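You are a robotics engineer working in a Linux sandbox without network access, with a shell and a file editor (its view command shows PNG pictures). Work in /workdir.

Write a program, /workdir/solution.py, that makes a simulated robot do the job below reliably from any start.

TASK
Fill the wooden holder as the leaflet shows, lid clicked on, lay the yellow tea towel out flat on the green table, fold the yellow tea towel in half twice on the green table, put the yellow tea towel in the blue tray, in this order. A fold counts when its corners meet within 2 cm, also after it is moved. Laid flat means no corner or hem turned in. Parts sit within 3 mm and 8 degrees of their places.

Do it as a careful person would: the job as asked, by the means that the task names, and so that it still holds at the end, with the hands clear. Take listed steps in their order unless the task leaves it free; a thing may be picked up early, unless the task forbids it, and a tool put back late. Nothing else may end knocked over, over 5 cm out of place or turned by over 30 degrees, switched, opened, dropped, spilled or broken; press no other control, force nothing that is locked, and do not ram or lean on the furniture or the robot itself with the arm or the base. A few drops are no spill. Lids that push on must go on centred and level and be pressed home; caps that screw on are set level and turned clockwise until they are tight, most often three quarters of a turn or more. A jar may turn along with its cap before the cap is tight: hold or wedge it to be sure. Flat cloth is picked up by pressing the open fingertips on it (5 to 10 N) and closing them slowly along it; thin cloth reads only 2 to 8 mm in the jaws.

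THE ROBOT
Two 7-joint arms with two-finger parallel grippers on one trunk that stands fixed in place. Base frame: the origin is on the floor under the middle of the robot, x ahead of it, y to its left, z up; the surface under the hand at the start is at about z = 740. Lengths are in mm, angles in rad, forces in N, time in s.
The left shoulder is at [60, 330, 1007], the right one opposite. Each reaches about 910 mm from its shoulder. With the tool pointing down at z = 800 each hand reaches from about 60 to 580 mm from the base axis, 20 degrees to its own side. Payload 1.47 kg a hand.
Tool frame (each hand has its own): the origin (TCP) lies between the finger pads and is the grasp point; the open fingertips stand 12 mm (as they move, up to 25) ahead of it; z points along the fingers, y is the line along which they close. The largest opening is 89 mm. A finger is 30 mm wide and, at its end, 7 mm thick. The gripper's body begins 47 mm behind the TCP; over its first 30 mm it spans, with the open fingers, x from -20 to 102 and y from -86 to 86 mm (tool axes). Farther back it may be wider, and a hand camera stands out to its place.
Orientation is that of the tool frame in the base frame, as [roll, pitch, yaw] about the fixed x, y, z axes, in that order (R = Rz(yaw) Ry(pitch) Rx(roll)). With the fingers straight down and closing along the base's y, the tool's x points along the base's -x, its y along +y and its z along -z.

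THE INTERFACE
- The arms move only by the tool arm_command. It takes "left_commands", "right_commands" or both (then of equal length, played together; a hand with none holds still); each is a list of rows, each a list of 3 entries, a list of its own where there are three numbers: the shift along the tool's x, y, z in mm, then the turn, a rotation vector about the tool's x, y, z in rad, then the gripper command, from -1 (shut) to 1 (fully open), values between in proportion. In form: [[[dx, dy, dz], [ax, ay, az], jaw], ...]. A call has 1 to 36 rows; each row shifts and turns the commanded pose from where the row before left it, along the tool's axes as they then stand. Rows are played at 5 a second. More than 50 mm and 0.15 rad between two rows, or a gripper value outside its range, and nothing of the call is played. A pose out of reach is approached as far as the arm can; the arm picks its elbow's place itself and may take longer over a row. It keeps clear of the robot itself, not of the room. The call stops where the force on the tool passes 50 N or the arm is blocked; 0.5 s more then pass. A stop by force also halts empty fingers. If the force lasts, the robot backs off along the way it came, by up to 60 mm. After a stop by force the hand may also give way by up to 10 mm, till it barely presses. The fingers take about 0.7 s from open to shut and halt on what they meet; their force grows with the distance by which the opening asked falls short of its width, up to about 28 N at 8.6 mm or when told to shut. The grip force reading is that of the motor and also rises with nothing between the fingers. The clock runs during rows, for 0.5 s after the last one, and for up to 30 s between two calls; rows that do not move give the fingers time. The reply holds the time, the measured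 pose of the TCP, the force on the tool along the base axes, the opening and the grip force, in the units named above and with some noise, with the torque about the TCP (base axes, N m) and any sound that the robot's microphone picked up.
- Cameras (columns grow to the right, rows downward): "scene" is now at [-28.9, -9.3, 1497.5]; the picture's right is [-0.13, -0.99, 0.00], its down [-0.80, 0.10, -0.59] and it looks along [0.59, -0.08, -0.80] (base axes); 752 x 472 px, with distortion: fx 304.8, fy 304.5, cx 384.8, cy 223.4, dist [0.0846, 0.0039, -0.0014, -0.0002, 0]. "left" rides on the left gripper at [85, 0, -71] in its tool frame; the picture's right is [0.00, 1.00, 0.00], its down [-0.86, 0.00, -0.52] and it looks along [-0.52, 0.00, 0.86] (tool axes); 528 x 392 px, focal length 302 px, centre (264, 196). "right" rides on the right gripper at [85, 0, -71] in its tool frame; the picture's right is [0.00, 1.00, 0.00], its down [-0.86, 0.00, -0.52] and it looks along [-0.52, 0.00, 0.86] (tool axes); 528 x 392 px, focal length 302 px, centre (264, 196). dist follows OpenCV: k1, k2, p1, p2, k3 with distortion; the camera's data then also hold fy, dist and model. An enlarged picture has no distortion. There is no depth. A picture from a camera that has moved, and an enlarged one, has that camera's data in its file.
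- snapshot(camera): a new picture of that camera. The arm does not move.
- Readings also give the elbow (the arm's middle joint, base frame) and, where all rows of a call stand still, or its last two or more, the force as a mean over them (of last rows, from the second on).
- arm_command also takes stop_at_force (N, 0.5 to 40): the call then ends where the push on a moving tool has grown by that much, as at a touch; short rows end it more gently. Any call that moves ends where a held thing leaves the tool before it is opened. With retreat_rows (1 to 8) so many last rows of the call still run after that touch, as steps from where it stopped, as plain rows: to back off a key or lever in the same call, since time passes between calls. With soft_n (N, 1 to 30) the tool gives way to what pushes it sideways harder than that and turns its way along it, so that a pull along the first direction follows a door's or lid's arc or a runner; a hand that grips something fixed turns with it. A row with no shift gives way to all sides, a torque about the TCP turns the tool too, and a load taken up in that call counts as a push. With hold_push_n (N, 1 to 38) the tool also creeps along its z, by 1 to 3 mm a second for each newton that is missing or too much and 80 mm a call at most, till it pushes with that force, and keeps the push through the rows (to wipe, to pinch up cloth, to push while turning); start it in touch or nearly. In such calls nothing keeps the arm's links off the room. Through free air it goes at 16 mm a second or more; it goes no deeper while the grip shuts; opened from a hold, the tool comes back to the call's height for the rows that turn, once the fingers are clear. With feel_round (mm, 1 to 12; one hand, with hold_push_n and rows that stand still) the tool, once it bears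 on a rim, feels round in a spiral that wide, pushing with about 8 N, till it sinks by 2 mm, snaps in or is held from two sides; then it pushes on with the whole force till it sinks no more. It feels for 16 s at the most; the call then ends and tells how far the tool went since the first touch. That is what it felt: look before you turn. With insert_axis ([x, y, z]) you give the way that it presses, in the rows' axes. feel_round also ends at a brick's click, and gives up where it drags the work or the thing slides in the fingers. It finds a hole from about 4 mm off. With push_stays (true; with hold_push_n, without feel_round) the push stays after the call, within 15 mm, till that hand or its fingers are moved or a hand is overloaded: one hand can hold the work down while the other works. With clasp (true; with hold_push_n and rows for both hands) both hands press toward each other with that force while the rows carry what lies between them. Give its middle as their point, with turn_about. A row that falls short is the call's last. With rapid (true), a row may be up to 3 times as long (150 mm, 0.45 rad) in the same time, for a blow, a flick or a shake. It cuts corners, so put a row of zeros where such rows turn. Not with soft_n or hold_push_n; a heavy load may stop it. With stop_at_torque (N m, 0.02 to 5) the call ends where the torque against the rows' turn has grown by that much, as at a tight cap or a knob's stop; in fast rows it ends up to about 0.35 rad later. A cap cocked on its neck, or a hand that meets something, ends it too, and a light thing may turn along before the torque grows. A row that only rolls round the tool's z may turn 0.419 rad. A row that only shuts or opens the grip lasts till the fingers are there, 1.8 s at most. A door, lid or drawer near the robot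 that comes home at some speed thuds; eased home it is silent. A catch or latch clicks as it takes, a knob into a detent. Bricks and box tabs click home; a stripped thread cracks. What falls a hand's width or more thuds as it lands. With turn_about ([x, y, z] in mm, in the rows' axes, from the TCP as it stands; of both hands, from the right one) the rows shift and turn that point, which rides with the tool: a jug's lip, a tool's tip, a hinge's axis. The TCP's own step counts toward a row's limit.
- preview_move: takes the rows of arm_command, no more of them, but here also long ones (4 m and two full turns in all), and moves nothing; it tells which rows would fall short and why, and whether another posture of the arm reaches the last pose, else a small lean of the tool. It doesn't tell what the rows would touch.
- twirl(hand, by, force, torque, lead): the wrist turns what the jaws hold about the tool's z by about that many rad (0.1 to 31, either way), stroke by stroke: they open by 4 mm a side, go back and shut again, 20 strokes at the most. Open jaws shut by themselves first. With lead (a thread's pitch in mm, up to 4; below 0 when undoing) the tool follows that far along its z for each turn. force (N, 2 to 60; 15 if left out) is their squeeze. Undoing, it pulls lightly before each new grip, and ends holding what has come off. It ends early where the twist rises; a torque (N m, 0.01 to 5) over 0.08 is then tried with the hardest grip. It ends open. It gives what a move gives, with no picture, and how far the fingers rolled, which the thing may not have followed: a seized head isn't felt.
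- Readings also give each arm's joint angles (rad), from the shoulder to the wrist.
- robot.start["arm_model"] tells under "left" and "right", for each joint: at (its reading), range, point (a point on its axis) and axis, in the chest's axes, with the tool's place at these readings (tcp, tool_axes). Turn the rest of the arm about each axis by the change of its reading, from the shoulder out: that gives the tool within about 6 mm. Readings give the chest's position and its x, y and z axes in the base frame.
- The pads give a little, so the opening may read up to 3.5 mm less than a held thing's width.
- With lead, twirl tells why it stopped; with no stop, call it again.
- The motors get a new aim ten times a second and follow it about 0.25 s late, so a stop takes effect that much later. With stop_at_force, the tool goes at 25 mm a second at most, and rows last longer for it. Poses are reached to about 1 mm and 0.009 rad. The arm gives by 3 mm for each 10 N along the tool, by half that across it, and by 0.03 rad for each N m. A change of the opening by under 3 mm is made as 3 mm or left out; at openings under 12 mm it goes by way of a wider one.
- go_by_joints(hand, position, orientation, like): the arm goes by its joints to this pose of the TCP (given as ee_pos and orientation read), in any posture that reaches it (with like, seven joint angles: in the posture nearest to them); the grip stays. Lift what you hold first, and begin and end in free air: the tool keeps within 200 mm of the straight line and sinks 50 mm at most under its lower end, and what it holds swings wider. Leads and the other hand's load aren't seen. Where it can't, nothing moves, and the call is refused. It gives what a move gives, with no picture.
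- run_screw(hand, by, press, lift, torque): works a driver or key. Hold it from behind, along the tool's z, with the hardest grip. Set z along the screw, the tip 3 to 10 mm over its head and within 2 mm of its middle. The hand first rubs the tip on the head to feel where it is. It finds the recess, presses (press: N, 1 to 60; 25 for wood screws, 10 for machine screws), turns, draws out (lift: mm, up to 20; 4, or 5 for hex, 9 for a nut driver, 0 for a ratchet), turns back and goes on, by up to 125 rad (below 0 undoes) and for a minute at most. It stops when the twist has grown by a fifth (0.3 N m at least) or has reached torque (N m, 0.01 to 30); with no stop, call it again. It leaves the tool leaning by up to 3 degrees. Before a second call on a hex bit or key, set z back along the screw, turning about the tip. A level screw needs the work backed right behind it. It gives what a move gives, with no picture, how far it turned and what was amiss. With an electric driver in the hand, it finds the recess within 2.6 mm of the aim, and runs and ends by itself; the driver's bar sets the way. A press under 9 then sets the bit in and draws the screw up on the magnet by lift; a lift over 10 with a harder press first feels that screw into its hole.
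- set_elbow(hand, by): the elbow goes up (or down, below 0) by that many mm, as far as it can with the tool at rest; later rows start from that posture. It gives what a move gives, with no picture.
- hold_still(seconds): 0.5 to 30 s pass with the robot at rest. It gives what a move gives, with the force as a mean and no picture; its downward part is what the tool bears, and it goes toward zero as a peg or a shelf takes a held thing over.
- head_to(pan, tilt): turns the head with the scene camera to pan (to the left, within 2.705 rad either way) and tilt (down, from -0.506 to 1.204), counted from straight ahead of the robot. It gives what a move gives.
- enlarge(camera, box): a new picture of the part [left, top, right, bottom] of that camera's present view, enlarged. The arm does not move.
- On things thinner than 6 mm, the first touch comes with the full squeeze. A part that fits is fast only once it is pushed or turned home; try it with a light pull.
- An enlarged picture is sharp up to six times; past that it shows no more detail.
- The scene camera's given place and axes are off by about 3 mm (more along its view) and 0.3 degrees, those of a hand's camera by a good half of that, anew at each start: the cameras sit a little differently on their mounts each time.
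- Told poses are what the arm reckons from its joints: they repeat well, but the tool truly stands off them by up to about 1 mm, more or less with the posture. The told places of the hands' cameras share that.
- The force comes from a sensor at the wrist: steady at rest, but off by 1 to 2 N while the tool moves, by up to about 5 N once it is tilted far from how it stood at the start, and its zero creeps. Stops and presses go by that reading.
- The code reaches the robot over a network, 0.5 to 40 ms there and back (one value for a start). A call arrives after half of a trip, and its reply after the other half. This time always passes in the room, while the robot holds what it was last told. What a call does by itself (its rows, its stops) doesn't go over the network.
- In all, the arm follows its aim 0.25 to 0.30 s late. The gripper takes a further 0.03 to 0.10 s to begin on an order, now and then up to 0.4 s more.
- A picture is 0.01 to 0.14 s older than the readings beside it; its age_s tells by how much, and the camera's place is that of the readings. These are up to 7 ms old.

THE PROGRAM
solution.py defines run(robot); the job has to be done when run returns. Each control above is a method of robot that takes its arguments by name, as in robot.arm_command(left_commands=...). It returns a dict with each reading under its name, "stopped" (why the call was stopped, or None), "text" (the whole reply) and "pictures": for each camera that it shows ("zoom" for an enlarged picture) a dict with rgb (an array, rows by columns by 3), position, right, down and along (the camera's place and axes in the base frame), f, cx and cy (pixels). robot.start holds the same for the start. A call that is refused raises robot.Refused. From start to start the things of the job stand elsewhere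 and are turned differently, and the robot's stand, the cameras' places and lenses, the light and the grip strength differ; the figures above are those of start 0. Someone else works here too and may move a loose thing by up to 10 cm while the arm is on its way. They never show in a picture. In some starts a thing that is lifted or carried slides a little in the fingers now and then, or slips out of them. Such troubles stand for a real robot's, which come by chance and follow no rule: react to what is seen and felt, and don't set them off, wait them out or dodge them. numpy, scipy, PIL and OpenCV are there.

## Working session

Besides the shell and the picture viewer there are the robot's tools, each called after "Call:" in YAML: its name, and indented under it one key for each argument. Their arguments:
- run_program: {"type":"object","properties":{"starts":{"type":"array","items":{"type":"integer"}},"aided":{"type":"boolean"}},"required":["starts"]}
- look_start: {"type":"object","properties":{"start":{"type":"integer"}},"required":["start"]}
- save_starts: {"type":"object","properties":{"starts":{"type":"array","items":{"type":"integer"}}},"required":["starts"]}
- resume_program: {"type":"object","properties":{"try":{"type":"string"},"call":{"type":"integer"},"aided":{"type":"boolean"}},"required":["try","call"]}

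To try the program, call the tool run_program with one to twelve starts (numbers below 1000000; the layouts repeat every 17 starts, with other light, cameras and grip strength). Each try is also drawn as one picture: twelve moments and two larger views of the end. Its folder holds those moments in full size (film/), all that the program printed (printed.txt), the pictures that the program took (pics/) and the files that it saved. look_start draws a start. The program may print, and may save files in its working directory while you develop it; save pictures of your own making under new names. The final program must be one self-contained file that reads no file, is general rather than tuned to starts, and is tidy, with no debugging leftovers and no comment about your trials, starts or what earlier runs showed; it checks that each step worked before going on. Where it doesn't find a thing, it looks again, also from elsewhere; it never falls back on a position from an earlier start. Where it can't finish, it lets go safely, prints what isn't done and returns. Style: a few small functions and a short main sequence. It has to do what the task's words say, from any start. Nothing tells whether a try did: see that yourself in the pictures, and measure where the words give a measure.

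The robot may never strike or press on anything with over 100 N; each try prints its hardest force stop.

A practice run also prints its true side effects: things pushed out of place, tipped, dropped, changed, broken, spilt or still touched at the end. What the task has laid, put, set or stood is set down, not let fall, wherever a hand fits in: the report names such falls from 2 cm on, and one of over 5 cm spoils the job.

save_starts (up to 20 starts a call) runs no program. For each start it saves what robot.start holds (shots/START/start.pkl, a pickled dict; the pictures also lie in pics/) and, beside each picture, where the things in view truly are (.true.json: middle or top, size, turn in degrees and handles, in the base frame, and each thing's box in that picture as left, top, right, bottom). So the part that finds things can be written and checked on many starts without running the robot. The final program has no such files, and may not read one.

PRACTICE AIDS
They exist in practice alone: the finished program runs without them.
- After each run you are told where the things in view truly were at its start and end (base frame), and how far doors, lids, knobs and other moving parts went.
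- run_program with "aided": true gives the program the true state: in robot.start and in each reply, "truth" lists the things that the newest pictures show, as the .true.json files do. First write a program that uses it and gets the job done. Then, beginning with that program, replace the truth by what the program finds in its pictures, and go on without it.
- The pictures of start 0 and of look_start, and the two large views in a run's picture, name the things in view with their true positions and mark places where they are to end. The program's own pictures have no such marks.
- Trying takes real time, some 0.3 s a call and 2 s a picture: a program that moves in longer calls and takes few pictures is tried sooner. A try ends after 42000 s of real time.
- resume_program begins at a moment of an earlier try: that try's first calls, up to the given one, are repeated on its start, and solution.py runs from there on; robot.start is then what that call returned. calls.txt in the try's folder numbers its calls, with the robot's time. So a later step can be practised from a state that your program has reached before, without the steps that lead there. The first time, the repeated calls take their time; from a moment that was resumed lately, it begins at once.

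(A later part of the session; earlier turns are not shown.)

View /workdir/view/m.png

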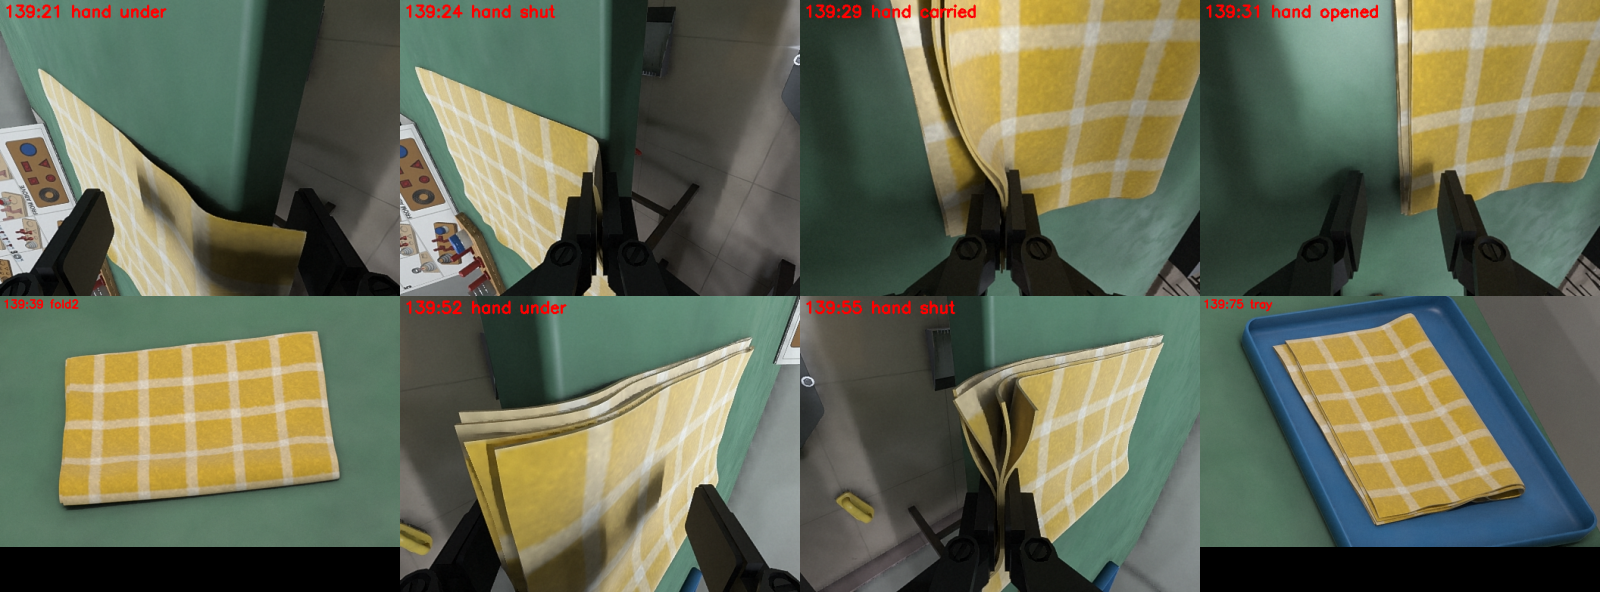

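```bash
cd /workdir; wc -l dev/{base,fit,parts,holder,cloth,towel,dbg,main}.py; cat dev/towel.py
```

```text
   268 dev/base.py
   103 dev/fit.py
   273 dev/parts.py
   448 dev/holder.py
   180 dev/cloth.py
   660 dev/towel.py
    79 dev/dbg.py
    28 dev/main.py
  2039 total


# ---------------------------------------------------------------- handling the towel

RNG = np.random.default_rng()
TRY = dict()
JUTTING = 33  # how far a side stands out over the table's front edge when it is taken from below
ASIDE = 15  # the folded towel's hems are taken this far to the left of their middle, toward the loose corners
TRAY = np.array([299.0, 229.0])
PRESS = 8  # the force with which fingertips bear on the cloth
HIGH = 470  # held at this height, the towel hangs free


def pinch_pose(hand, xy, turns, gap, least_pitch=0.0, later=0.0):
    """The effort and the hand's pose with the fingertips down at xy, at the easiest of these headings.

    The wrist must have room to turn on by `later`.
    """
    ahead, choices = bearing(hand, xy), []
    for turn, penalty in turns:
        twist = wrap(turn - ahead)
        way, most = heading(turn) * np.sign(np.cos(twist)), max(abs(twist), abs(twist + later))
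        for pitch in np.arange(least_pitch, 0.66 * (most < 2.55), 0.05):
            place = at_height(xy + 12 * np.sin(pitch) * way, TABLE + 15 * np.sin(pitch))
            p = tips_at(pose(xy, 0, ahead + twist, pitch * way), place, gap)
            if in_reach(hand, raised(p, 50)):
                choices.append((pitch * (4 if np.cos(twist) > 0 else 8) + penalty + 0.3 * most, p))
                break
    return min(choices, key=lambda choice: choice[0], default=(np.inf, None))


def along(line, leeway=0):
    """The hand's headings for a ridge along the line, or askew by so many steps, each with its penalty."""
    return [(line + flip + skew, abs(skew)) for flip in (0, np.pi) for skew in np.arange(-leeway, leeway + 1) * np.pi / 12]


def scooping(camera, xy, z, gap, tilt=0.7, turn=0.0):
    """The pose with the nearer fingertip at this place, the fingers tilted toward the heading turn, and the camera on that side."""
    way = heading(turn)
    middle = at_height(xy, TABLE + z) + gap / 2 * np.r_[np.cos(tilt) * way, np.sin(tilt)]
    return tips_at(pose(xy, 0, turn + SIDE[camera] * np.pi / 2, tilt * way), middle, gap)


@dataclass
class Spot:
    """A place for a pinch."""
    xy: np.ndarray
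    outward: float  # heading of the ridge that the fingers make, toward the towel's edge
    gap: float
    quality: float = 1.0


def spot_inside(corner):
    """The pinch for a place of the outline. Heaped cloth seems to reach farther from the head than it does."""
    true = corner.quality > TRUE_CORNER
    inset = 31 if true else 36 + 20 * max(np.cos(corner.outward - angle_of(corner.xy)), 0)
    return Spot(corner.xy - inset * heading(corner.outward), corner.outward, 46 if true else 56, corner.quality)


def spot_on_hem(hem, end, distance):
    """The pinch with the ridge along a hem, so far from its first (0) or last (1) point and facing that end."""
    k = len(hem.points) - 1 - distance if end else distance
    way = angle_of(np.diff(hem.points[max(k - 22, 0):k + 23][[0, -1]], axis=0)[0])
    return Spot(hem.points[k] + 30 * heading(way + np.pi / 2), way + np.pi * (not end), 40)


@dataclass
class Hold:
    """A way to take the towel."""
    worth: float
    spots: dict
    poses: dict = None  # for a hem: the hands' poses, to pinch it at once
    cornered: tuple = ()  # the hands that hold a true corner
    same_face: bool = False  # whether the hem is laid down with the same face up, and so not turned over


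def passing_room(spots):
    """How far to its own side the nearer hand stays from the other arm; below zero where the arms cross."""
    near, far = sorted(spots, key=lambda hand: spots[hand].xy[0])
    return SIDE[near] * turned(spots[near].xy - SHOULDER[far], -bearing(far, spots[far].xy))[1]


def giving_way(hand, xy, other):
    """The lean of a hand that makes room for the other arm, which reaches past it."""
    crowding = np.clip(2 - SIDE[hand] * (xy[1] - other[1]) / 100, 0, 1) * np.clip((other[0] - xy[0]) / 100, 0, 1)
    room = np.clip((np.linalg.norm(xy - SHOULDER[hand]) - 265) / 247, 0, 1)  # the wrist cannot come nearer to the shoulder
    return min(0.6 * crowding, np.arcsin(room)) * heading(bearing(hand, xy))


class Towel:
    """Spreads, folds and carries the towel."""

    def __init__(self, rig, table, holder):
        self.rig, self.table, self.front = rig, table, table[0][0]
        self.lane = placed(holder, prism(box(*HOLDER[:2]), 0, 0))[:, 1].min() - 70  # the left hand's way past the holder
        self.grid = Map(table[0] - 40, table[1] + 40, 4)
        self.free, self.tray, self.missed = np.ones(self.grid.shape, bool), None, []
        self.turned_over = False  # whether it was last laid with the held hem on top, which then opens as it hangs
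        self.stage = 0  # how many are done of: laid flat, folded once, folded twice, put away
        self.rounds = 50  # how many more times it may be lifted to spread it
        self.creased = False  # whether its far side is a fold, which looks like a hem
        self.nudged = False  # whether the tray has been pushed aside, which is done once at most
        self.twist = {}  # for each hand that holds cloth: its heading less that of the way out from the other hand

    def observe(self, tag="observe"):
        """The towel as the head sees it with the empty hands out of the way."""
        rig = self.rig
        rig.clear_hands()
        whole, cloth = rig.seek(self.spot_cloth, "towel")
        self.tray = self.spot_tray(whole) or self.tray or rig.seek(self.spot_tray, "tray")[1]
        self.update_map(whole, cloth)
        frame = cloth.frame()
        close = rig.close_view("scene", whole, at_height(frame.mean(0) + 1.15 * (frame - frame.mean(0)), TABLE))
        cloth = self.cloth_in(close, frame.min(0) - 40, frame.max(0) + 40)
        self.update_map(close, cloth)
        towel_note(tag, close, cloth)
        return cloth

    def spot_cloth(self, view):
        cloth = Cloth(view, self.table[0] - [0, 40], self.table[1] + [0, 40], 2.5)
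        return cloth if cloth.area > 5000 else None

    def spot_tray(self, view):
        """The tray's middle and heading, if the view shows about all of it."""
        grid = self.grid
        blue = largest_patch(ndimage.binary_opening(grid.layer(view, colours(view)["blue"], TABLE + 22) > 0.5))
        if blue.sum() * grid.cell ** 2 < 0.85 * TRAY.prod():
            return None
        frame = cv2.boxPoints(cv2.minAreaRect(np.float32(grid.xy[blue]))).astype(float)
        long_side = max(frame[1] - frame[0], frame[2] - frame[1], key=np.linalg.norm)
        return frame.mean(0), wrap(angle_of(long_side), np.pi)

    def update_map(self, view, cloth):
        """Notes where the table is free. What the towel hides stays as it was."""
        grid, (low, high) = self.grid, self.table
        bare = ndimage.distance_transform_edt(cloth.grid.value(cloth.mask, grid.xy) < 0.5) > 3
        bare &= grid.layer(view, np.ones(view.rgb.shape[:2]), TABLE) > 0.5
        self.free[bare] = grid.layer(view, colours(view)["green"], TABLE)[bare] > 0.5
        inside = np.minimum(grid.xy - low, high - grid.xy).min(-1)
        free = ~ndimage.binary_opening(~self.free, np.ones((4, 4))) | (inside < 10)
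        self.clear = (ndimage.distance_transform_edt(free) - ndimage.distance_transform_edt(~free)) * grid.cell
        self.room = np.minimum(self.clear, inside)
        self.clear = np.maximum(self.clear, self.depth_in_tray(grid.xy) - 12)  # fingers have room in the tray too

    def depth_in_tray(self, points):
        middle, turn = self.tray
        return (TRAY / 2 - abs(turned(points - middle, -turn))).min(-1)

    def cloth_in(self, view, low, high):
        return Cloth(view, np.maximum(low, [self.front - 10, -np.inf]), high)

    def leeway(self, middles, turn, length, width):
        """How far rectangles with these middles stay from things and from the table's edges."""
        points = np.stack(np.meshgrid(np.linspace(-0.5, 0.5, 25) * length, np.linspace(-0.5, 0.5, 13) * width), -1)
        return self.grid.value(self.room, np.reshape(middles, (-1, 1, 2)) + turned(points.reshape(-1, 2), turn)).min(1)

    def place_for(self, length, width, turns=np.radians(np.arange(-12, 13, 2)), aside=None):
        """Middle and heading of a free place near the table's front, with the length running away from the robot."""
        middles = Map((self.front + length / 2, -250), (self.front + length / 2 + 90, 250), 5).xy.reshape(-1, 2)
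        choices = []
        for turn in turns:
            clear = self.leeway(middles, turn, length, width)
            score = np.minimum(clear, 15) + 0.15 * np.minimum(clear, 50) - 0.2 * middles[:, 0] - 30 * abs(turn)
            score -= 0.03 * abs(middles[:, 1] + 200 * turn) if aside is None else 0.06 * abs(middles[:, 1] - aside)
            score -= 0.3 * np.maximum(np.linalg.norm(middles + turned([75, 112], turn) - SHOULDER["left"], axis=1) - 780, 0)
            choices.append((score.max(), middles[score.argmax()], turn, clear[score.argmax()]))
        note("place", *max(choices, key=lambda choice: choice[0])[1:])
        return max(choices, key=lambda choice: choice[0])[1:3]

    def is_cramped(self):
        """Whether the open towel would not fit beside the tray with a little room to spare."""
        size = TOWEL[0], TOWEL[1] + 30
        place, slant = self.place_for(*size)
        return self.depth_in_tray(along_sides(place + turned(box(*size), slant), 10)[0]).max() > -2

    def nudge_tray(self):
        """Pushes the tray's end that stands out a few centimetres aside."""
        rig, hand, (middle, turn) = self.rig, "right", self.tray
        lever = np.clip(350 * turn, -100, 100)
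        start, end = middle + turned([[lever, -78], [lever, -134 - 0.15 * abs(lever)]], turn)
        p = tips_at(upright(hand, end, TABLE + 60, turn), at_height(start, TABLE + 14), 0)
        rig.move({hand: [raised(p, 120), raised(p, 30)]}, gap=0, rest=1)
        if not rig.move({hand: p}, step=8, stop_at_force=4):
            rig.move({hand: p + np.r_[end - start, 0, 0, 0, 0]}, step=6, stop_at_force=15)
            self.nudged = True
        note("NUDGED", self.tray, rig.pose(hand) - p, rig.force(hand))

    # -- holding

    def holding(self, hand, xy, z, outward, lean=(0, 0)):
        """The pose at which the held place is there, with its outer side turned that way."""
        now, ahead = self.rig.pose(hand)[3], bearing(hand, xy)
        turn = now + wrap(outward + self.twist[hand] - now)
        p = upright(hand, xy, TABLE + z + 25, ahead + np.clip(turn - ahead, -2.6, 2.6), lean)
        return tips_at(p, at_height(xy, TABLE + z), 0)

    def tips(self, hand):
        return placed(self.rig.pose(hand), [0, 0, -finger_reach(0)]) - [0, 0, TABLE]

    def holds(self, hand):
        return self.rig.width(hand) > 0.5

    def carry(self, goals, step=25, **options):
        """Moves hands that hold cloth, and checks that they still do."""
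        stopped = self.rig.move(goals, step=step, **options)
        if not all(map(self.holds, self.twist)):
            note("LOST", [self.rig.width(hand) for hand in self.twist], self.rig.state["stopped"])
            raise Lost
        if stopped and "stop_at_force" not in options:
            note("stopped", str(self.rig.state["stopped"])[:200])

    def edge(self):
        """How the two hands stand: the middle's x, y and height, the heading from right to left, the spacing."""
        left, right = self.tips("left"), self.tips("right")
        line = np.pi / 2 + wrap(angle_of(left - right) - np.pi / 2)
        return np.array([*(left + right) / 2, line, np.linalg.norm(left - right)])

    def sweep(self, edges, step=25, tilts=None, nod=0.0, **options):
        """Takes the two hands through a list of edges. The fingers tilt toward each other, and nod toward the robot."""
        stops, goals = [self.edge()], {hand: [] for hand in SIDE}
        for edge in np.array(edges, float):
            count = 1 + int(np.linalg.norm((edge - stops[-1]) * [1, 1, 1, 300, 0]) / 75)
            stops += list(np.linspace(stops[-1], edge, count + 1)[1:])
        for (k, (x, y, z, line, spacing)), (hand, side) in product(enumerate(stops[1:], 1), SIDE.items()):
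            own, other = [x, y] + side * spacing / 2 * np.outer([1, -1], heading(line))
            if tilts:
                lean = tilts[hand] * unit(other - own) + nod * k / (len(stops) - 1) * heading(line + np.pi / 2)
            else:
                lean = giving_way(hand, own, other) + np.clip((245 - spacing) / 150, 0, 0.4) * unit(other - own)
            goals[hand].append(self.holding(hand, own, z, line + (side - 1) * np.pi / 2, lean))
        self.carry(goals, step, **options)

    def touch(self, poses, gap):
        """Sets the fingertips on the cloth."""
        rig = self.rig
        for hand, p in poses.items():
            rig.move({hand: raised(p, 30)}, gap=gap, step=25, rest=1)
            if np.linalg.norm(rig.pose(hand)[:2] - p[:2]) > 10:
                note("NOT REACHED", hand, rig.pose(hand) - p, rig.state["text"][-200:])
                raise Lost
            rig.move({hand: raised(p, -8)}, step=5, stop_at_force=4)
        if any(rig.pose(hand)[2] > p[2] + 18 for hand, p in poses.items()):
            note("NOT DOWN", [rig.pose(hand)[2] - p[2] for hand, p in poses.items()])
            raise Lost

    def gather(self, outwards, gap, until=0, drift=(0, 0)):
        """Closes fingertips that touch the cloth along it, while the hands go `drift` far for each step of a finger.

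        From the gap `until` on, the fingers shut clear of the table.
        """
        rig = self.rig
        steps = [(np.r_[np.multiply(drift, (now - gap) / 2), finger_reach(now) - finger_reach(gap), 0, 0, 0], now)
                 for now in [*np.linspace(gap, until, 10), until]]
        rig.play({hand: [(rig.pose(hand) + shift, now) for shift, now in steps] for hand in outwards}, hold_push_n=PRESS)
        if until:
            rig.move({hand: raised(rig.pose(hand), 6) for hand in outwards})
            rig.move({hand: rig.pose(hand) for hand in outwards}, gap=0, rest=1)
        rig.move({hand: raised(rig.pose(hand), 16) for hand in outwards}, step=8)
        self.twist.update({hand: rig.pose(hand)[3] - outward for hand, outward in outwards.items()})
        note("PINCHED", "+".join(outwards), gap, until, PRESS, "ok" if all(map(self.holds, outwards)) else "EMPTY", [rig.width(hand) for hand in outwards], *[rig.pose(hand)[3:] for hand in outwards])
        if not all(self.holds(hand) and rig.width(hand) < 25 for hand in outwards):
            self.release(gap, outwards)
            raise Lost

    def release(self, gap=50, hands=SIDE):
        """Opens the fingers that hold cloth and lifts them off it."""
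        rig, hands = self.rig, [hand for hand in hands if self.twist.pop(hand, None) is not None]
        if hands:
            note("   release at", [self.tips(hand) for hand in hands])
< truncated lines 280-419 >
...[:1], rest=4)
        self.sweep(way[1:], 15)
        self.release()

    def slide(self, stops, ahead, span):
        """Slides the towel under the shut fingertips of both hands, through these stops for its middle and heading."""
        rig, poses, shifts = self.rig, {}, {}
        way = np.vstack([stops[0], *(np.linspace(a, b, 2 + int(abs(b[2] - a[2]) / 0.15))[1:] for a, b in zip(stops, stops[1:]))])
        swings = way[:, 2] - way[[0, -1], 2].mean()
        for hand, side in SIDE.items():
            path = way[:, :2] + [turned([ahead, span / 2 * side], swing) for swing in swings]
            farthest = max(path, key=lambda xy: np.linalg.norm(xy - SHOULDER[hand]))
            p = upright(hand, farthest, TABLE + 60, bearing(hand, farthest) + swings[0])
            poses[hand] = tips_at(p, at_height(path[0], TABLE + 15 * np.linalg.norm(p[4:])), 0)
            shifts[hand] = [pose(xy - path[0], 0, swing - swings[0]) for xy, swing in zip(path[1:], swings[1:])]
        rig.move({hand: [raised(p, 130), raised(p, 40)] for hand, p in poses.items()}, gap=0)
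        self.touch(poses, 0)
        rig.move({hand: rig.pose(hand) for hand in SIDE}, rest=2, hold_push_n=PRESS)
        rig.move({hand: rig.pose(hand) + shifts[hand] for hand in SIDE}, step=10, hold_push_n=PRESS)
        note("SLID", way[-1] - way[0], [rig.pose(hand) - poses[hand] - shifts[hand][-1] for hand in SIDE], [rig.force(hand) for hand in SIDE])
        rig.move({hand: raised(rig.pose(hand), 60) for hand in SIDE}, step=20)

    def settle(self):
        """Looks at the towel, and slides it to its place if it lies open but over the edge or against something."""
        cloth = self.observe()
        for _ in range(3):
            if not cloth.is_open(self.front):
                break
            old, new = cloth.lie(), self.place_for(*TOWEL)
            note("leeway", self.leeway(*old, *TOWEL), self.leeway(*new, *TOWEL))
            if self.leeway(*old, *TOWEL) > min(4, self.leeway(*new, *TOWEL) - 5):
                break
            self.slide([np.r_[old], np.r_[new]], np.clip((new[0] - old[0])[0], -75, 75), 224)
            cloth = self.observe()
        return cloth

    def open_out(self, hold, ready):
        """Lifts the towel and lays it out, handy for the next hold; if it is ready for that, flat in its place."""
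        self.pinch_hem(hold) if hold.poses else self.pinch_spots(hold.spots)
        self.missed, self.creased = [], False
        if len(self.twist) == 1:
            hand, = self.twist
            self.carry({hand: self.holding(hand, self.tips(hand)[:2], 200, SIDE[hand] * np.pi / 2)})
            return self.put_down()
        drop = self.hang(stretch=not hold.poses)
        if ready and drop > 350 and len(hold.cornered) == 2 and not hold.same_face:
            note("released")
            return self.lay_flat()
        if hold.poses and hold.cornered and drop > 350:
            length, lane, turn = TOWEL[0], 85, -0.12
        elif hold.poses and "left" in hold.cornered:
            length, lane, turn = TOWEL[1], 5, -0.25
        else:
            length, lane, turn = min(drop + 70, TOWEL[0]), 140, 0
        left = np.array([self.front + 300, min(lane, self.lane)])
        self.lay_forward(left + turned([length / 2 - 262, -self.edge()[4] / 2], turn), turn, length)
        self.release()
        self.turned_over = bool(hold.poses) and not hold.same_face

    def spread(self):
        """Works from any place to a corner and along the hems to a short one, and by that lays the towel out flat."""
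        self.stage = 0
        for attempt in range(self.rounds):
            try:
                cloth = self.settle()
                if cloth.is_folded(0) and cloth.tips()[:, 0].min() > self.front - 6:
                    self.stage, self.rounds = 1, self.rounds - attempt
                    return cloth
                if attempt and not self.nudged and self.is_cramped():
                    self.nudge_tray()
                    cloth = self.settle()
                if TAP.t > TRY.get("limit", 1e9): break
                ready, self.turned_over = self.turned_over and cloth.area > 0.88 * np.prod(TOWEL), False
                self.open_out(self.choose_hold(cloth, min(0.04 * attempt, 0.6)), ready)
            except Lost:
                self.put_down()
        raise Trouble("the towel does not lie flat")

    # -- folding

    def aim(self, hand, side, p):
        """Finds the middle of a side again with the hand's camera, and corrects the pose p for it."""
        if p is None:
            note("NOT IN REACH")
            raise Lost
        above = upright(hand, p, TABLE + 280, p[3])
        self.rig.move({hand: above - np.r_[200 * above[4:], 0, 0, 0, 0]}, gap=FULL_GAP, rest=1)
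        view = self.rig.view(hand)
        xy = self.cloth_in(view, side.xy - 290, side.xy + 290).middle_of(side)
        note("side", hand, side.xy, None if xy is None else xy - side.xy, side.outward, *towel_state())
        keep("side", view, xy=side.xy, outward=side.outward, truth=TAP.truth.get("yellow tea towel"))
        if xy is None:
            note("NOT THERE")
            raise Lost
        return p + np.r_[xy - side.xy, 0, 0, 0, 0]

    def hover(self, hand, side, inset, gap, turns, pitch=0.0):
        """Brings the open fingers over a place so far in from and along a side's middle; gives the pose for the pinch."""
        xy = side.xy + turned([-inset[0], inset[1]], side.outward)
        p = self.aim(hand, side, pinch_pose(hand, xy, turns, gap, pitch)[1])
        self.rig.move({hand: raised(p, 40)}, gap=gap, step=30)
        return p

    def flaps(self, hand, outward):
        """How far the cloth lies out to the left and the right of the held place, as the hand's camera sees it."""
        view, xy, band = self.rig.view(hand), self.tips(hand)[:2], Map((-20, -220), (10, 220), 1).xy
        yellow = sample(colours(view)["yellow"], view.pixels(at_height(xy + turned(band, outward), TABLE + 2))) > 0.5
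        across = band[0, yellow.sum(0) > 4, 1]
        balance_note(self, hand, view, xy, outward, across.max(initial=0), across.min(initial=0))
        return np.array([across.max(initial=0), -across.min(initial=0)])

    def halve(self, cloth):
        """The first fold, laid a little askew. Its lower layer cannot be seen afterward, so it is measured on the way."""
        sides = {"left": cloth.sides()[3], "right": cloth.sides()[1]}
        self.touch({hand: self.hover(hand, side, (26, 0), 36, along(side.outward)) for hand, side in sides.items()}, 36)
        self.gather({hand: side.outward for hand, side in sides.items()}, 36)
        x, y, _, line, spacing = self.edge()
        self.sweep([[x, y, 100, line, spacing]], 15, rest=1)
        uneven = max(np.ptp(self.flaps(hand, side.outward)) for hand, side in sides.items())
        self.sweep([[x, y, TOWEL[0] / 2 + 30, line, spacing]], 15, rest=2)
        towel_peek(self.rig, "draped", spacing)
        self.lay_forward(*self.place_for(TOWEL[0] / 2, TOWEL[1], [-0.2]), TOWEL[0] / 2)
        self.release(30)

    def turn_round(self, cloth):
        """Gives the halved towel a quarter turn, so that its right side juts over the table's front edge."""
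        old, goals = cloth.tips().mean(0), np.array([[self.front + TOWEL[1] / 2 - JUTTING, y] for y in range(-120, 121, 5)])
        awkward = abs(abs(goals[:, 1]) - 55)  # the wrists must fit between the shoulders
        worth = np.minimum(self.leeway(goals + [40, 0], 0, TOWEL[1] - 76, TOWEL[0] / 2), 25) - 0.03 * abs(goals - old)[:, 1]
        goal = goals[np.argmax(worth - 0.1 * awkward - 100 * (awkward > 0.7 * (self.front - 255)))]
        pivots = Map((self.front + 130, -150), (self.front + 175, 150), 5).xy.reshape(-1, 2)
        worth = np.minimum(self.grid.value(self.clear, pivots), 210) + 0.1 * (pivots[:, 0] - abs(pivots - goal)[:, 1])
        note("pivot", pivots[worth.argmax()], self.grid.value(self.clear, pivots[worth.argmax()][None]), goal, self.leeway(goal + [40, 0], 0, TOWEL[1] - 76, TOWEL[0] / 2))
        self.slide(np.array([[*old, cloth.sides()[2].outward], [*pivots[worth.argmax()], -0.8], [*goal, -np.pi / 2]]), 0, 200)

    def jut(self, middle, turn, goal):
        """Slides the folded towel under the open fingertips, till its middle is at goal and its heading is zero."""
        rig, hand = self.rig, "right"
        p = tips_at(upright(hand, middle, TABLE + 60, turn + np.pi / 2), at_height(middle, TABLE + 4), FULL_GAP)
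        rig.move({hand: raised(p, 130)}, gap=FULL_GAP)
        self.touch({hand: p}, FULL_GAP)
        rig.move({hand: rig.pose(hand)}, rest=2, hold_push_n=6)
        shifts = [pose((goal - middle) * axes, 0, -turn) for axes in ([0, 1], [1, 1])]
        rig.move({hand: rig.pose(hand) + shifts}, step=8, hold_push_n=6)
        rig.move({hand: raised(rig.pose(hand), 60)}, step=20)

    def scoop(self, ys):
        """Takes the jutting side by its faces, with one finger from below; tells whether the hands hold it."""
        rig, start, closing = self.rig, (45, 120, FULL_GAP, 0.5), [(TRY["out"][len(ys) - 1], 2, gap) for gap in (FULL_GAP, 76, 64, 52, 38, 24, 12, 0)]
        way = [(45, -28, 0.6), (22, -40, 0.75)] if self.front > 310 else [(45, -28, 0.55), (27, -32, 0.55), (16, -40, 0.7)]
        under = [(out, z, FULL_GAP, tilt) for out, z, tilt in [*way, (7, -45, 0.85)]]
        camera = "right" if ys.get("left", -np.inf) > -ys["right"] else "left"

        def poses(stops):
            return {hand: [scooping(camera, (self.front - out, y), *stop) for out, *stop in stops] for hand, y in ys.items()}

        def grip(stops):
            rig.play({hand: [(p, stop[2]) for p, stop in zip(path, stops)] for hand, path in poses(stops).items()})

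        if not rig.move(poses([start]), gap=FULL_GAP) and not rig.move(poses(under), step=15, rest=1):
            hand_peek(rig, "right", "under")
            rig.move(poses(closing[:1]), step=8)
            grip(closing + closing[-1:] * 2)
            hand_peek(rig, "right", "shut")
            if all(3 / len(ys) ** 2 < rig.width(hand) < 25 for hand in ys):
                self.twist = {hand: (SIDE[camera] - SIDE[hand]) * np.pi / 2 for hand in ys}
                return True
            grip(closing[::-1])
            rig.move(poses(under[::-1]), step=15)
        rig.move(poses([start]), step=15)
        return False

    def take_side(self, cloth, turn, length, offsets):
        """Brings the side that faces away from the heading turn over the table's edge, and takes all its layers there.

        A pinch from above would miss the lower ones. Gives the heading that the towel then has.
        """
        for _ in range(5):
            back = max(cloth.sides(), key=lambda side: np.cos(side.outward - turn))
            middle, turn = back.xy - (length / 2 + 2) * heading(back.outward), back.outward
            goal = np.array([self.front + length / 2 - JUTTING, max(middle[1], -140 - offsets["right"])])
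            note("jutting?", middle, middle - goal, turn, self.front)
            if abs(turn) > 0.12 / len(offsets) or not -6 < (middle - goal)[0] < 10 or (goal - middle)[1] > 15:
                self.jut(middle, turn, goal)
            elif self.scoop({hand: middle[1] - turn * (middle[0] - self.front) + y for hand, y in offsets.items()}):
                return turn
            cloth, turn = self.observe("jutted"), 0
        raise Lost

    def quarter(self, cloth):
        """The second fold, across the first: one side is laid on the other."""
        self.turn_round(cloth)
        rig, turn = self.rig, self.take_side(self.observe("turned"), 0, TOWEL[1], {"left": 82, "right": -82})
        camera, ahead = "left" if rig.pose("left")[3] > 0 else "right", heading(turn)

        def poses(places, stops):
            return {hand: [scooping(camera, xy + far * ahead, *stop) for far, *stop in stops] for hand, xy in places.items()}

        self.carry(poses({hand: self.tips(hand)[:2] for hand in SIDE}, TRY["up"]), 12, rest=1)
        ends = {hand: self.tips(hand)[:2] + self.flaps(hand, turn - np.pi / 2)[0] * ahead for hand in SIDE}
        note("ends", ends, *towel_state()[:1])
        self.carry(poses(ends, TRY["down"]), 12, rest=1)
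        hand_peek(rig, "left", "carried")
        note("laid", self.tips("left"), *towel_state()[:1])
        far, z, _, tilt = TRY["down"][-1]
        opening = [(far + TRY["wipe"] * max(gap - 16, 0), z + gap * np.sin(-tilt), gap, tilt) for gap in (8, 16, 24, 32, 40, 40)]
        rig.play({hand: [(p, stop[2]) for p, stop in zip(path, opening)] for hand, path in poses(ends, opening).items()})
        hand_peek(rig, "left", "opened")
        self.release(40)

    # -- putting it away

    def put_away(self, cloth):
        """Lifts the folded towel by its hems, sets its fold into the tray's far end, and lays it down from there."""
        rig, hand = self.rig, "right"

        def over_tray(near, z, gap=0):
            xy = self.tray[0] + turned([-near, ASIDE], self.tray[1])
            tilt = np.interp(np.linalg.norm(xy - SHOULDER[hand]), [350, 430, 760, 900], [0.25, 0.7, 0.7, 1.0])
            return scooping("left", xy, z, gap, tilt, self.tray[1])

        self.take_side(cloth, -np.pi / 2, TOWEL[0] / 2, {hand: ASIDE})
        self.carry({hand: [scooping("left", self.tips(hand)[:2] + [far, 0], z, 0) for far, z in [(20, 80), (132, 250)]]}, 15)
        self.carry({hand: over_tray(-205, 250)}, 15, rest=1)
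        self.tray = self.spot_tray(rig.view("scene")) or self.tray
        for leg in [[(-205, 250), (-185, 215)], [(-105, 160), (15, 70)], [(70, 14)]]:
            self.carry({hand: [over_tray(*stop) for stop in leg]}, 15, rest=1)
            towel_close(rig, "carried", self.tray[0])
        rig.play({hand: [(over_tray(70 + gap, 14 + gap / 2, gap), gap) for gap in (8, 16, 24, 32, 40, 40)]})
        self.release(40)

    def is_put_away(self, cloth):
        """Whether the towel is in the tray and has kept its folded size. Its top seems farther from the head than it is."""
        note("in tray?", self.depth_in_tray(cloth.outline()).min(), cloth.area, cloth.lengths())
        return self.depth_in_tray(cloth.outline()).min() > -10 and 30000 < cloth.area < 44000

    def tidy(self):
        """Spreads the towel, folds it twice and puts it away, going on each time from what is seen of it."""
        cloth = self.spread()
        for _ in range(24):
            note("STAGE", self.stage)
            try:
                (self.halve, self.quarter, self.put_away)[self.stage - 1](cloth)
                self.stage += 1
            except Lost:
                self.put_down()
            cloth, self.creased = self.observe(("observe", "fold1", "fold2", "tray")[self.stage - 1]), True
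            if self.stage == 4 and self.is_put_away(cloth):
                return
            if self.stage == 4 or not cloth.is_folded(self.stage - 1):
                cloth = self.spread()
        raise Trouble("the towel does not take its folds")
```

```bash
cd /workdir; sed -n 276,422p dev/towel.py
```

```text
        if any(self.tips(hand)[2] > 60 or self.tips(hand)[0] < self.front for hand in self.twist):
            for hand in SIDE.keys() - self.twist.keys():
                self.rig.park(hand)
            y, ways = self.place_for(*TOWEL)[0][1], {}
            for hand in self.twist:
                own = y + 110 * SIDE[hand] * (len(self.twist) - 1)
                stops = [(self.tips(hand)[:2], 480), ((self.front + 300, own), 480), ((self.front + 150, own), 30)]
                ways[hand] = [self.holding(hand, xy, z, SIDE[hand] * np.pi / 2) for xy, z in stops]
            self.rig.move(ways, step=25)
        self.release()

    # -- spreading

    def hindrance(self, spot, p):
        """What speaks against a pinch: things or the table's edge by the fingers, and misses at that place."""
        fingers = spot.xy + np.outer([-1, 0, 1], (spot.gap / 2 + 4) * heading(p[3] + np.pi / 2))
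        cramped = self.grid.value(self.clear, fingers).min() < 13 or fingers[:, 0].min() < self.front + 6
        return 60 * cramped + 15 * sum(np.linalg.norm(spot.xy - xy) < 30 for xy in self.missed)

    def plan(self, hand, spot):
        """The effort and the pose of a pinch from which the hand can turn the ridge to its own side."""
        true = spot.quality > TRUE_CORNER
        effort, p = pinch_pose(hand, spot.xy, along(spot.outward, 1 if true else 3), spot.gap,
                               later=true * wrap(SIDE[hand] * np.pi / 2 - spot.outward))
        return (effort, p) if p is None else (effort + self.hindrance(spot, p), p)

    def loose_holds(self, cloth, chance):
        """Ways to take any places of the outline: far apart, and best of all a true corner for the left hand."""
        depth = ndimage.distance_transform_edt(cloth.mask) * cloth.grid.cell
        spots = [spot for spot in map(spot_inside, cloth.places()) if cloth.grid.value(depth, spot.xy[None])[0] > 12]
        worth = {(hand, k): 0.7 * np.tanh(3 * spot.quality) - 0.15 * self.plan(hand, spot)[0] + chance * RNG.random()
                 for hand in SIDE for k, spot in enumerate(spots)}
        for (hand, k), value in worth.items():
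            yield Hold(value - 2.5, {hand: spots[k]})
        for (i, a), (j, b) in permutations(enumerate(spots), 2):
            pair, apart = {"left": a, "right": b}, np.linalg.norm(a.xy - b.xy)
            if apart > 185 and passing_room(pair) > 40:
                value = 1.5 * (a.quality > TRUE_CORNER) + 0.003 * min(apart, 330) + 0.004 * min(passing_room(pair), 160)
                yield Hold(value + worth["left", i] + worth["right", j] - 1.4, pair)

    def hem_poses(self, spots):
        """The effort and the poses for two pinches on a hem, with the hands' cameras on the same side."""
        (near, far), room = sorted(spots, key=lambda hand: spots[hand].xy[0]), passing_room(spots)
        pitch = 0.4 * (spots[far].xy[0] - spots[near].xy[0] > 130 and room < 230)
        later, choices = wrap(np.pi / 2 - angle_of(spots["left"].xy - spots["right"].xy)), [(np.inf, None)]
        for flip in (0, np.pi) if room > 110 else ():
            plans = {hand: pinch_pose(hand, spot.xy, [(spot.outward + flip + np.pi * (hand == "left"), flip / 8)],
                                      spot.gap, pitch * (hand == near), later) for hand, spot in spots.items()}
            if all(p is not None for _, p in plans.values()):
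                effort = sum(effort + self.hindrance(spots[hand], p) for hand, (effort, p) in plans.items())
                choices.append((effort, {hand: plans[hand][1] for hand in (near, far)}))
        return min(choices, key=lambda choice: choice[0])

    def hem_holds(self, hem, chance):
        """Ways to take a hem: best of all a whole short one, by true corners, the left one first."""
        length, luck = len(hem.points), chance * RNG.random()
        for same_face, span in product((True, False), (300, 260, 225, 200)):
            ends = {"left": int(same_face), "right": int(not same_face)}
            first = "right" if hem.cornered[ends["right"]] > hem.cornered[ends["left"]] else "left"
            second, span = OTHER[first], min(span, length - (24 if hem.cornered[ends[OTHER[first]]] else 8))
            spots = {first: spot_on_hem(hem, ends[first], 24), second: spot_on_hem(hem, ends[second], length - span)}
            effort, poses = self.hem_poses(spots)
            if span > 192 and poses:
                cornered = [hand for hand in SIDE if hem.cornered[ends[hand]] and (hand == first or length - span < 30)]
                faces_away = same_face and hem.points[-1, 1] - hem.points[0, 1] > 0.75 * length  # as it was let go
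                worth = [0, 3 + same_face if "left" in cornered else 1.5, 3.3 + 3 * same_face][len(cornered)]
                worth += 2.5 * (abs(length - TOWEL[1]) < 19) - (9 if self.creased else 3.5) * faces_away
                yield Hold(worth + span / 130 - 0.15 * effort + luck, spots, poses, cornered, same_face)

    def choose_hold(self, cloth, chance):
        holds = [*self.loose_holds(cloth, chance), *(hold for hem in cloth.hems() for hold in self.hem_holds(hem, 3 * chance))]
        hold = max(holds, key=lambda hold: hold.worth, default=None)
        if hold is None or hold.worth == -np.inf:
            raise Trouble("the towel is out of reach")
        hold_note(hold)
        return hold

    def pinch_hem(self, hold):
        for hand, p in hold.poses.items():
            self.rig.move({hand: [upright(hand, p, TABLE + 140, p[3], p[4:]), raised(p, 40)]}, gap=hold.spots[hand].gap)
        self.missed += [spot.xy for spot in hold.spots.values()]
        self.touch(hold.poses, hold.spots["left"].gap)
        self.gather({hand: spot.outward for hand, spot in hold.spots.items()}, hold.spots["left"].gap)

    def pinch_spots(self, spots):
        """Pinches up places of the towel, the nearer one first."""
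        for hand in sorted(spots, key=lambda hand: spots[hand].xy[0]):
            spot = spots[hand]
            p, outward = self.plan(hand, spot)[1], spot.outward
            self.rig.move({hand: upright(hand, p, TABLE + 140, p[3])}, gap=spot.gap)
            self.missed.append(spot.xy)
            self.touch({hand: p}, spot.gap)
            self.gather({hand: outward}, spot.gap)
            self.missed.pop()
            if spot.quality < TRUE_CORNER:
                self.twist[hand], outward = -1.3 * SIDE[hand], SIDE[hand] * np.pi / 2
            if len(self.twist) < len(spots):
                lean = giving_way(hand, spot.xy, spots[OTHER[hand]].xy) - [0, 0.2 * SIDE[hand]]
                self.carry({hand: self.holding(hand, spot.xy, 22, outward, lean)})

    def hang(self, stretch):
        """Lifts the towel, and pulls it taut between the hands if need be; tells how far it hangs down."""
        x, y, _, line, spacing = self.edge()
        spacing, high = max(spacing - 8, 180 * stretch), [self.front + 130, min(self.lane - 140, -40), HIGH, np.pi / 2]
        self.sweep([[x, y, 200, line, spacing], [*high, spacing]], 30, rest=3)
        if stretch:
            self.sweep([[*high, 540]], 5, stop_at_force=2.5)
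            self.sweep([[*high, self.edge()[4] - 6]])
        view, drops = self.rig.view("scene"), np.arange(100, HIGH, 5)
        points = np.stack(np.broadcast_arrays(high[0], high[1] + np.arange(-150, 151, 10), TABLE + HIGH - drops[:, None]), -1)
        seen = (sample(colours(view)["yellow"], view.pixels(points)) > 0.5).sum(1) > 1
        towel_peek(self.rig, "stretched", self.edge()[4], drops[seen].max(initial=100), view=view)
        return drops[seen].max(initial=100)

    def lay_forward(self, middle, turn, length, tilts=None, nod=0.0):
        """Draws what hangs from the hands over the table's front edge, so that it comes to lie behind them."""
        line, spacing, ahead = turn + np.pi / 2, self.edge()[4], heading(turn)
        start, end = middle - (middle[0] - self.front + 70) / ahead[0] * ahead, middle + (length / 2 - 28) * ahead
        tips = end + turned(box(110, spacing + 50), turn)
        low = 16 if self.grid.value(self.room, tips).min() > 0 else 42
        self.sweep([[*start, min(length + 30, HIGH), line, spacing], [*start, length / 2, line, spacing]], 30, tilts, rest=2)
        self.sweep([[*(end - 60 * ahead), low + 30, line, spacing], [*end, low, line, spacing]], 20, tilts, nod)

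    def lay_flat(self):
        """Lays the hanging towel down from its free hem on, till the held hem hangs over the table's front edge.

        When it is slid forward from there, the edge straightens what the pinches have creased.
        """
        middle, turn = self.place_for(*TOWEL)
        line, spacing, ahead = turn + np.pi / 2, self.edge()[4], heading(turn)
        brink = middle - (middle[0] - self.front) / ahead[0] * ahead
        end = (-70, -15) if self.front > 310 else (-55, 25)  # the trunk leaves less room before a near table
        way = [[*(brink + far * ahead), z, line, spacing] for far, z in [(370, HIGH), (370, 415), (290, 375), (-50, 26), end]]
        self.sweep(way[:1], rest=4)
        self.sweep(way[1:], 15)
        self.release()

    def slide(self, stops, ahead, span):
        """Slides the towel under the shut fingertips of both hands, through these stops for its middle and heading."""
        rig, poses, shifts = self.rig, {}, {}
        way = np.vstack([stops[0], *(np.linspace(a, b, 2 + int(abs(b[2] - a[2]) / 0.15))[1:] for a, b in zip(stops, stops[1:]))])
        swings = way[:, 2] - way[[0, -1], 2].mean()
        for hand, side in SIDE.items():
            path = way[:, :2] + [turned([ahead, span / 2 * side], swing) for swing in swings]
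            farthest = max(path, key=lambda xy: np.linalg.norm(xy - SHOULDER[hand]))
            p = upright(hand, farthest, TABLE + 60, bearing(hand, farthest) + swings[0])
            poses[hand] = tips_at(p, at_height(path[0], TABLE + 15 * np.linalg.norm(p[4:])), 0)
```

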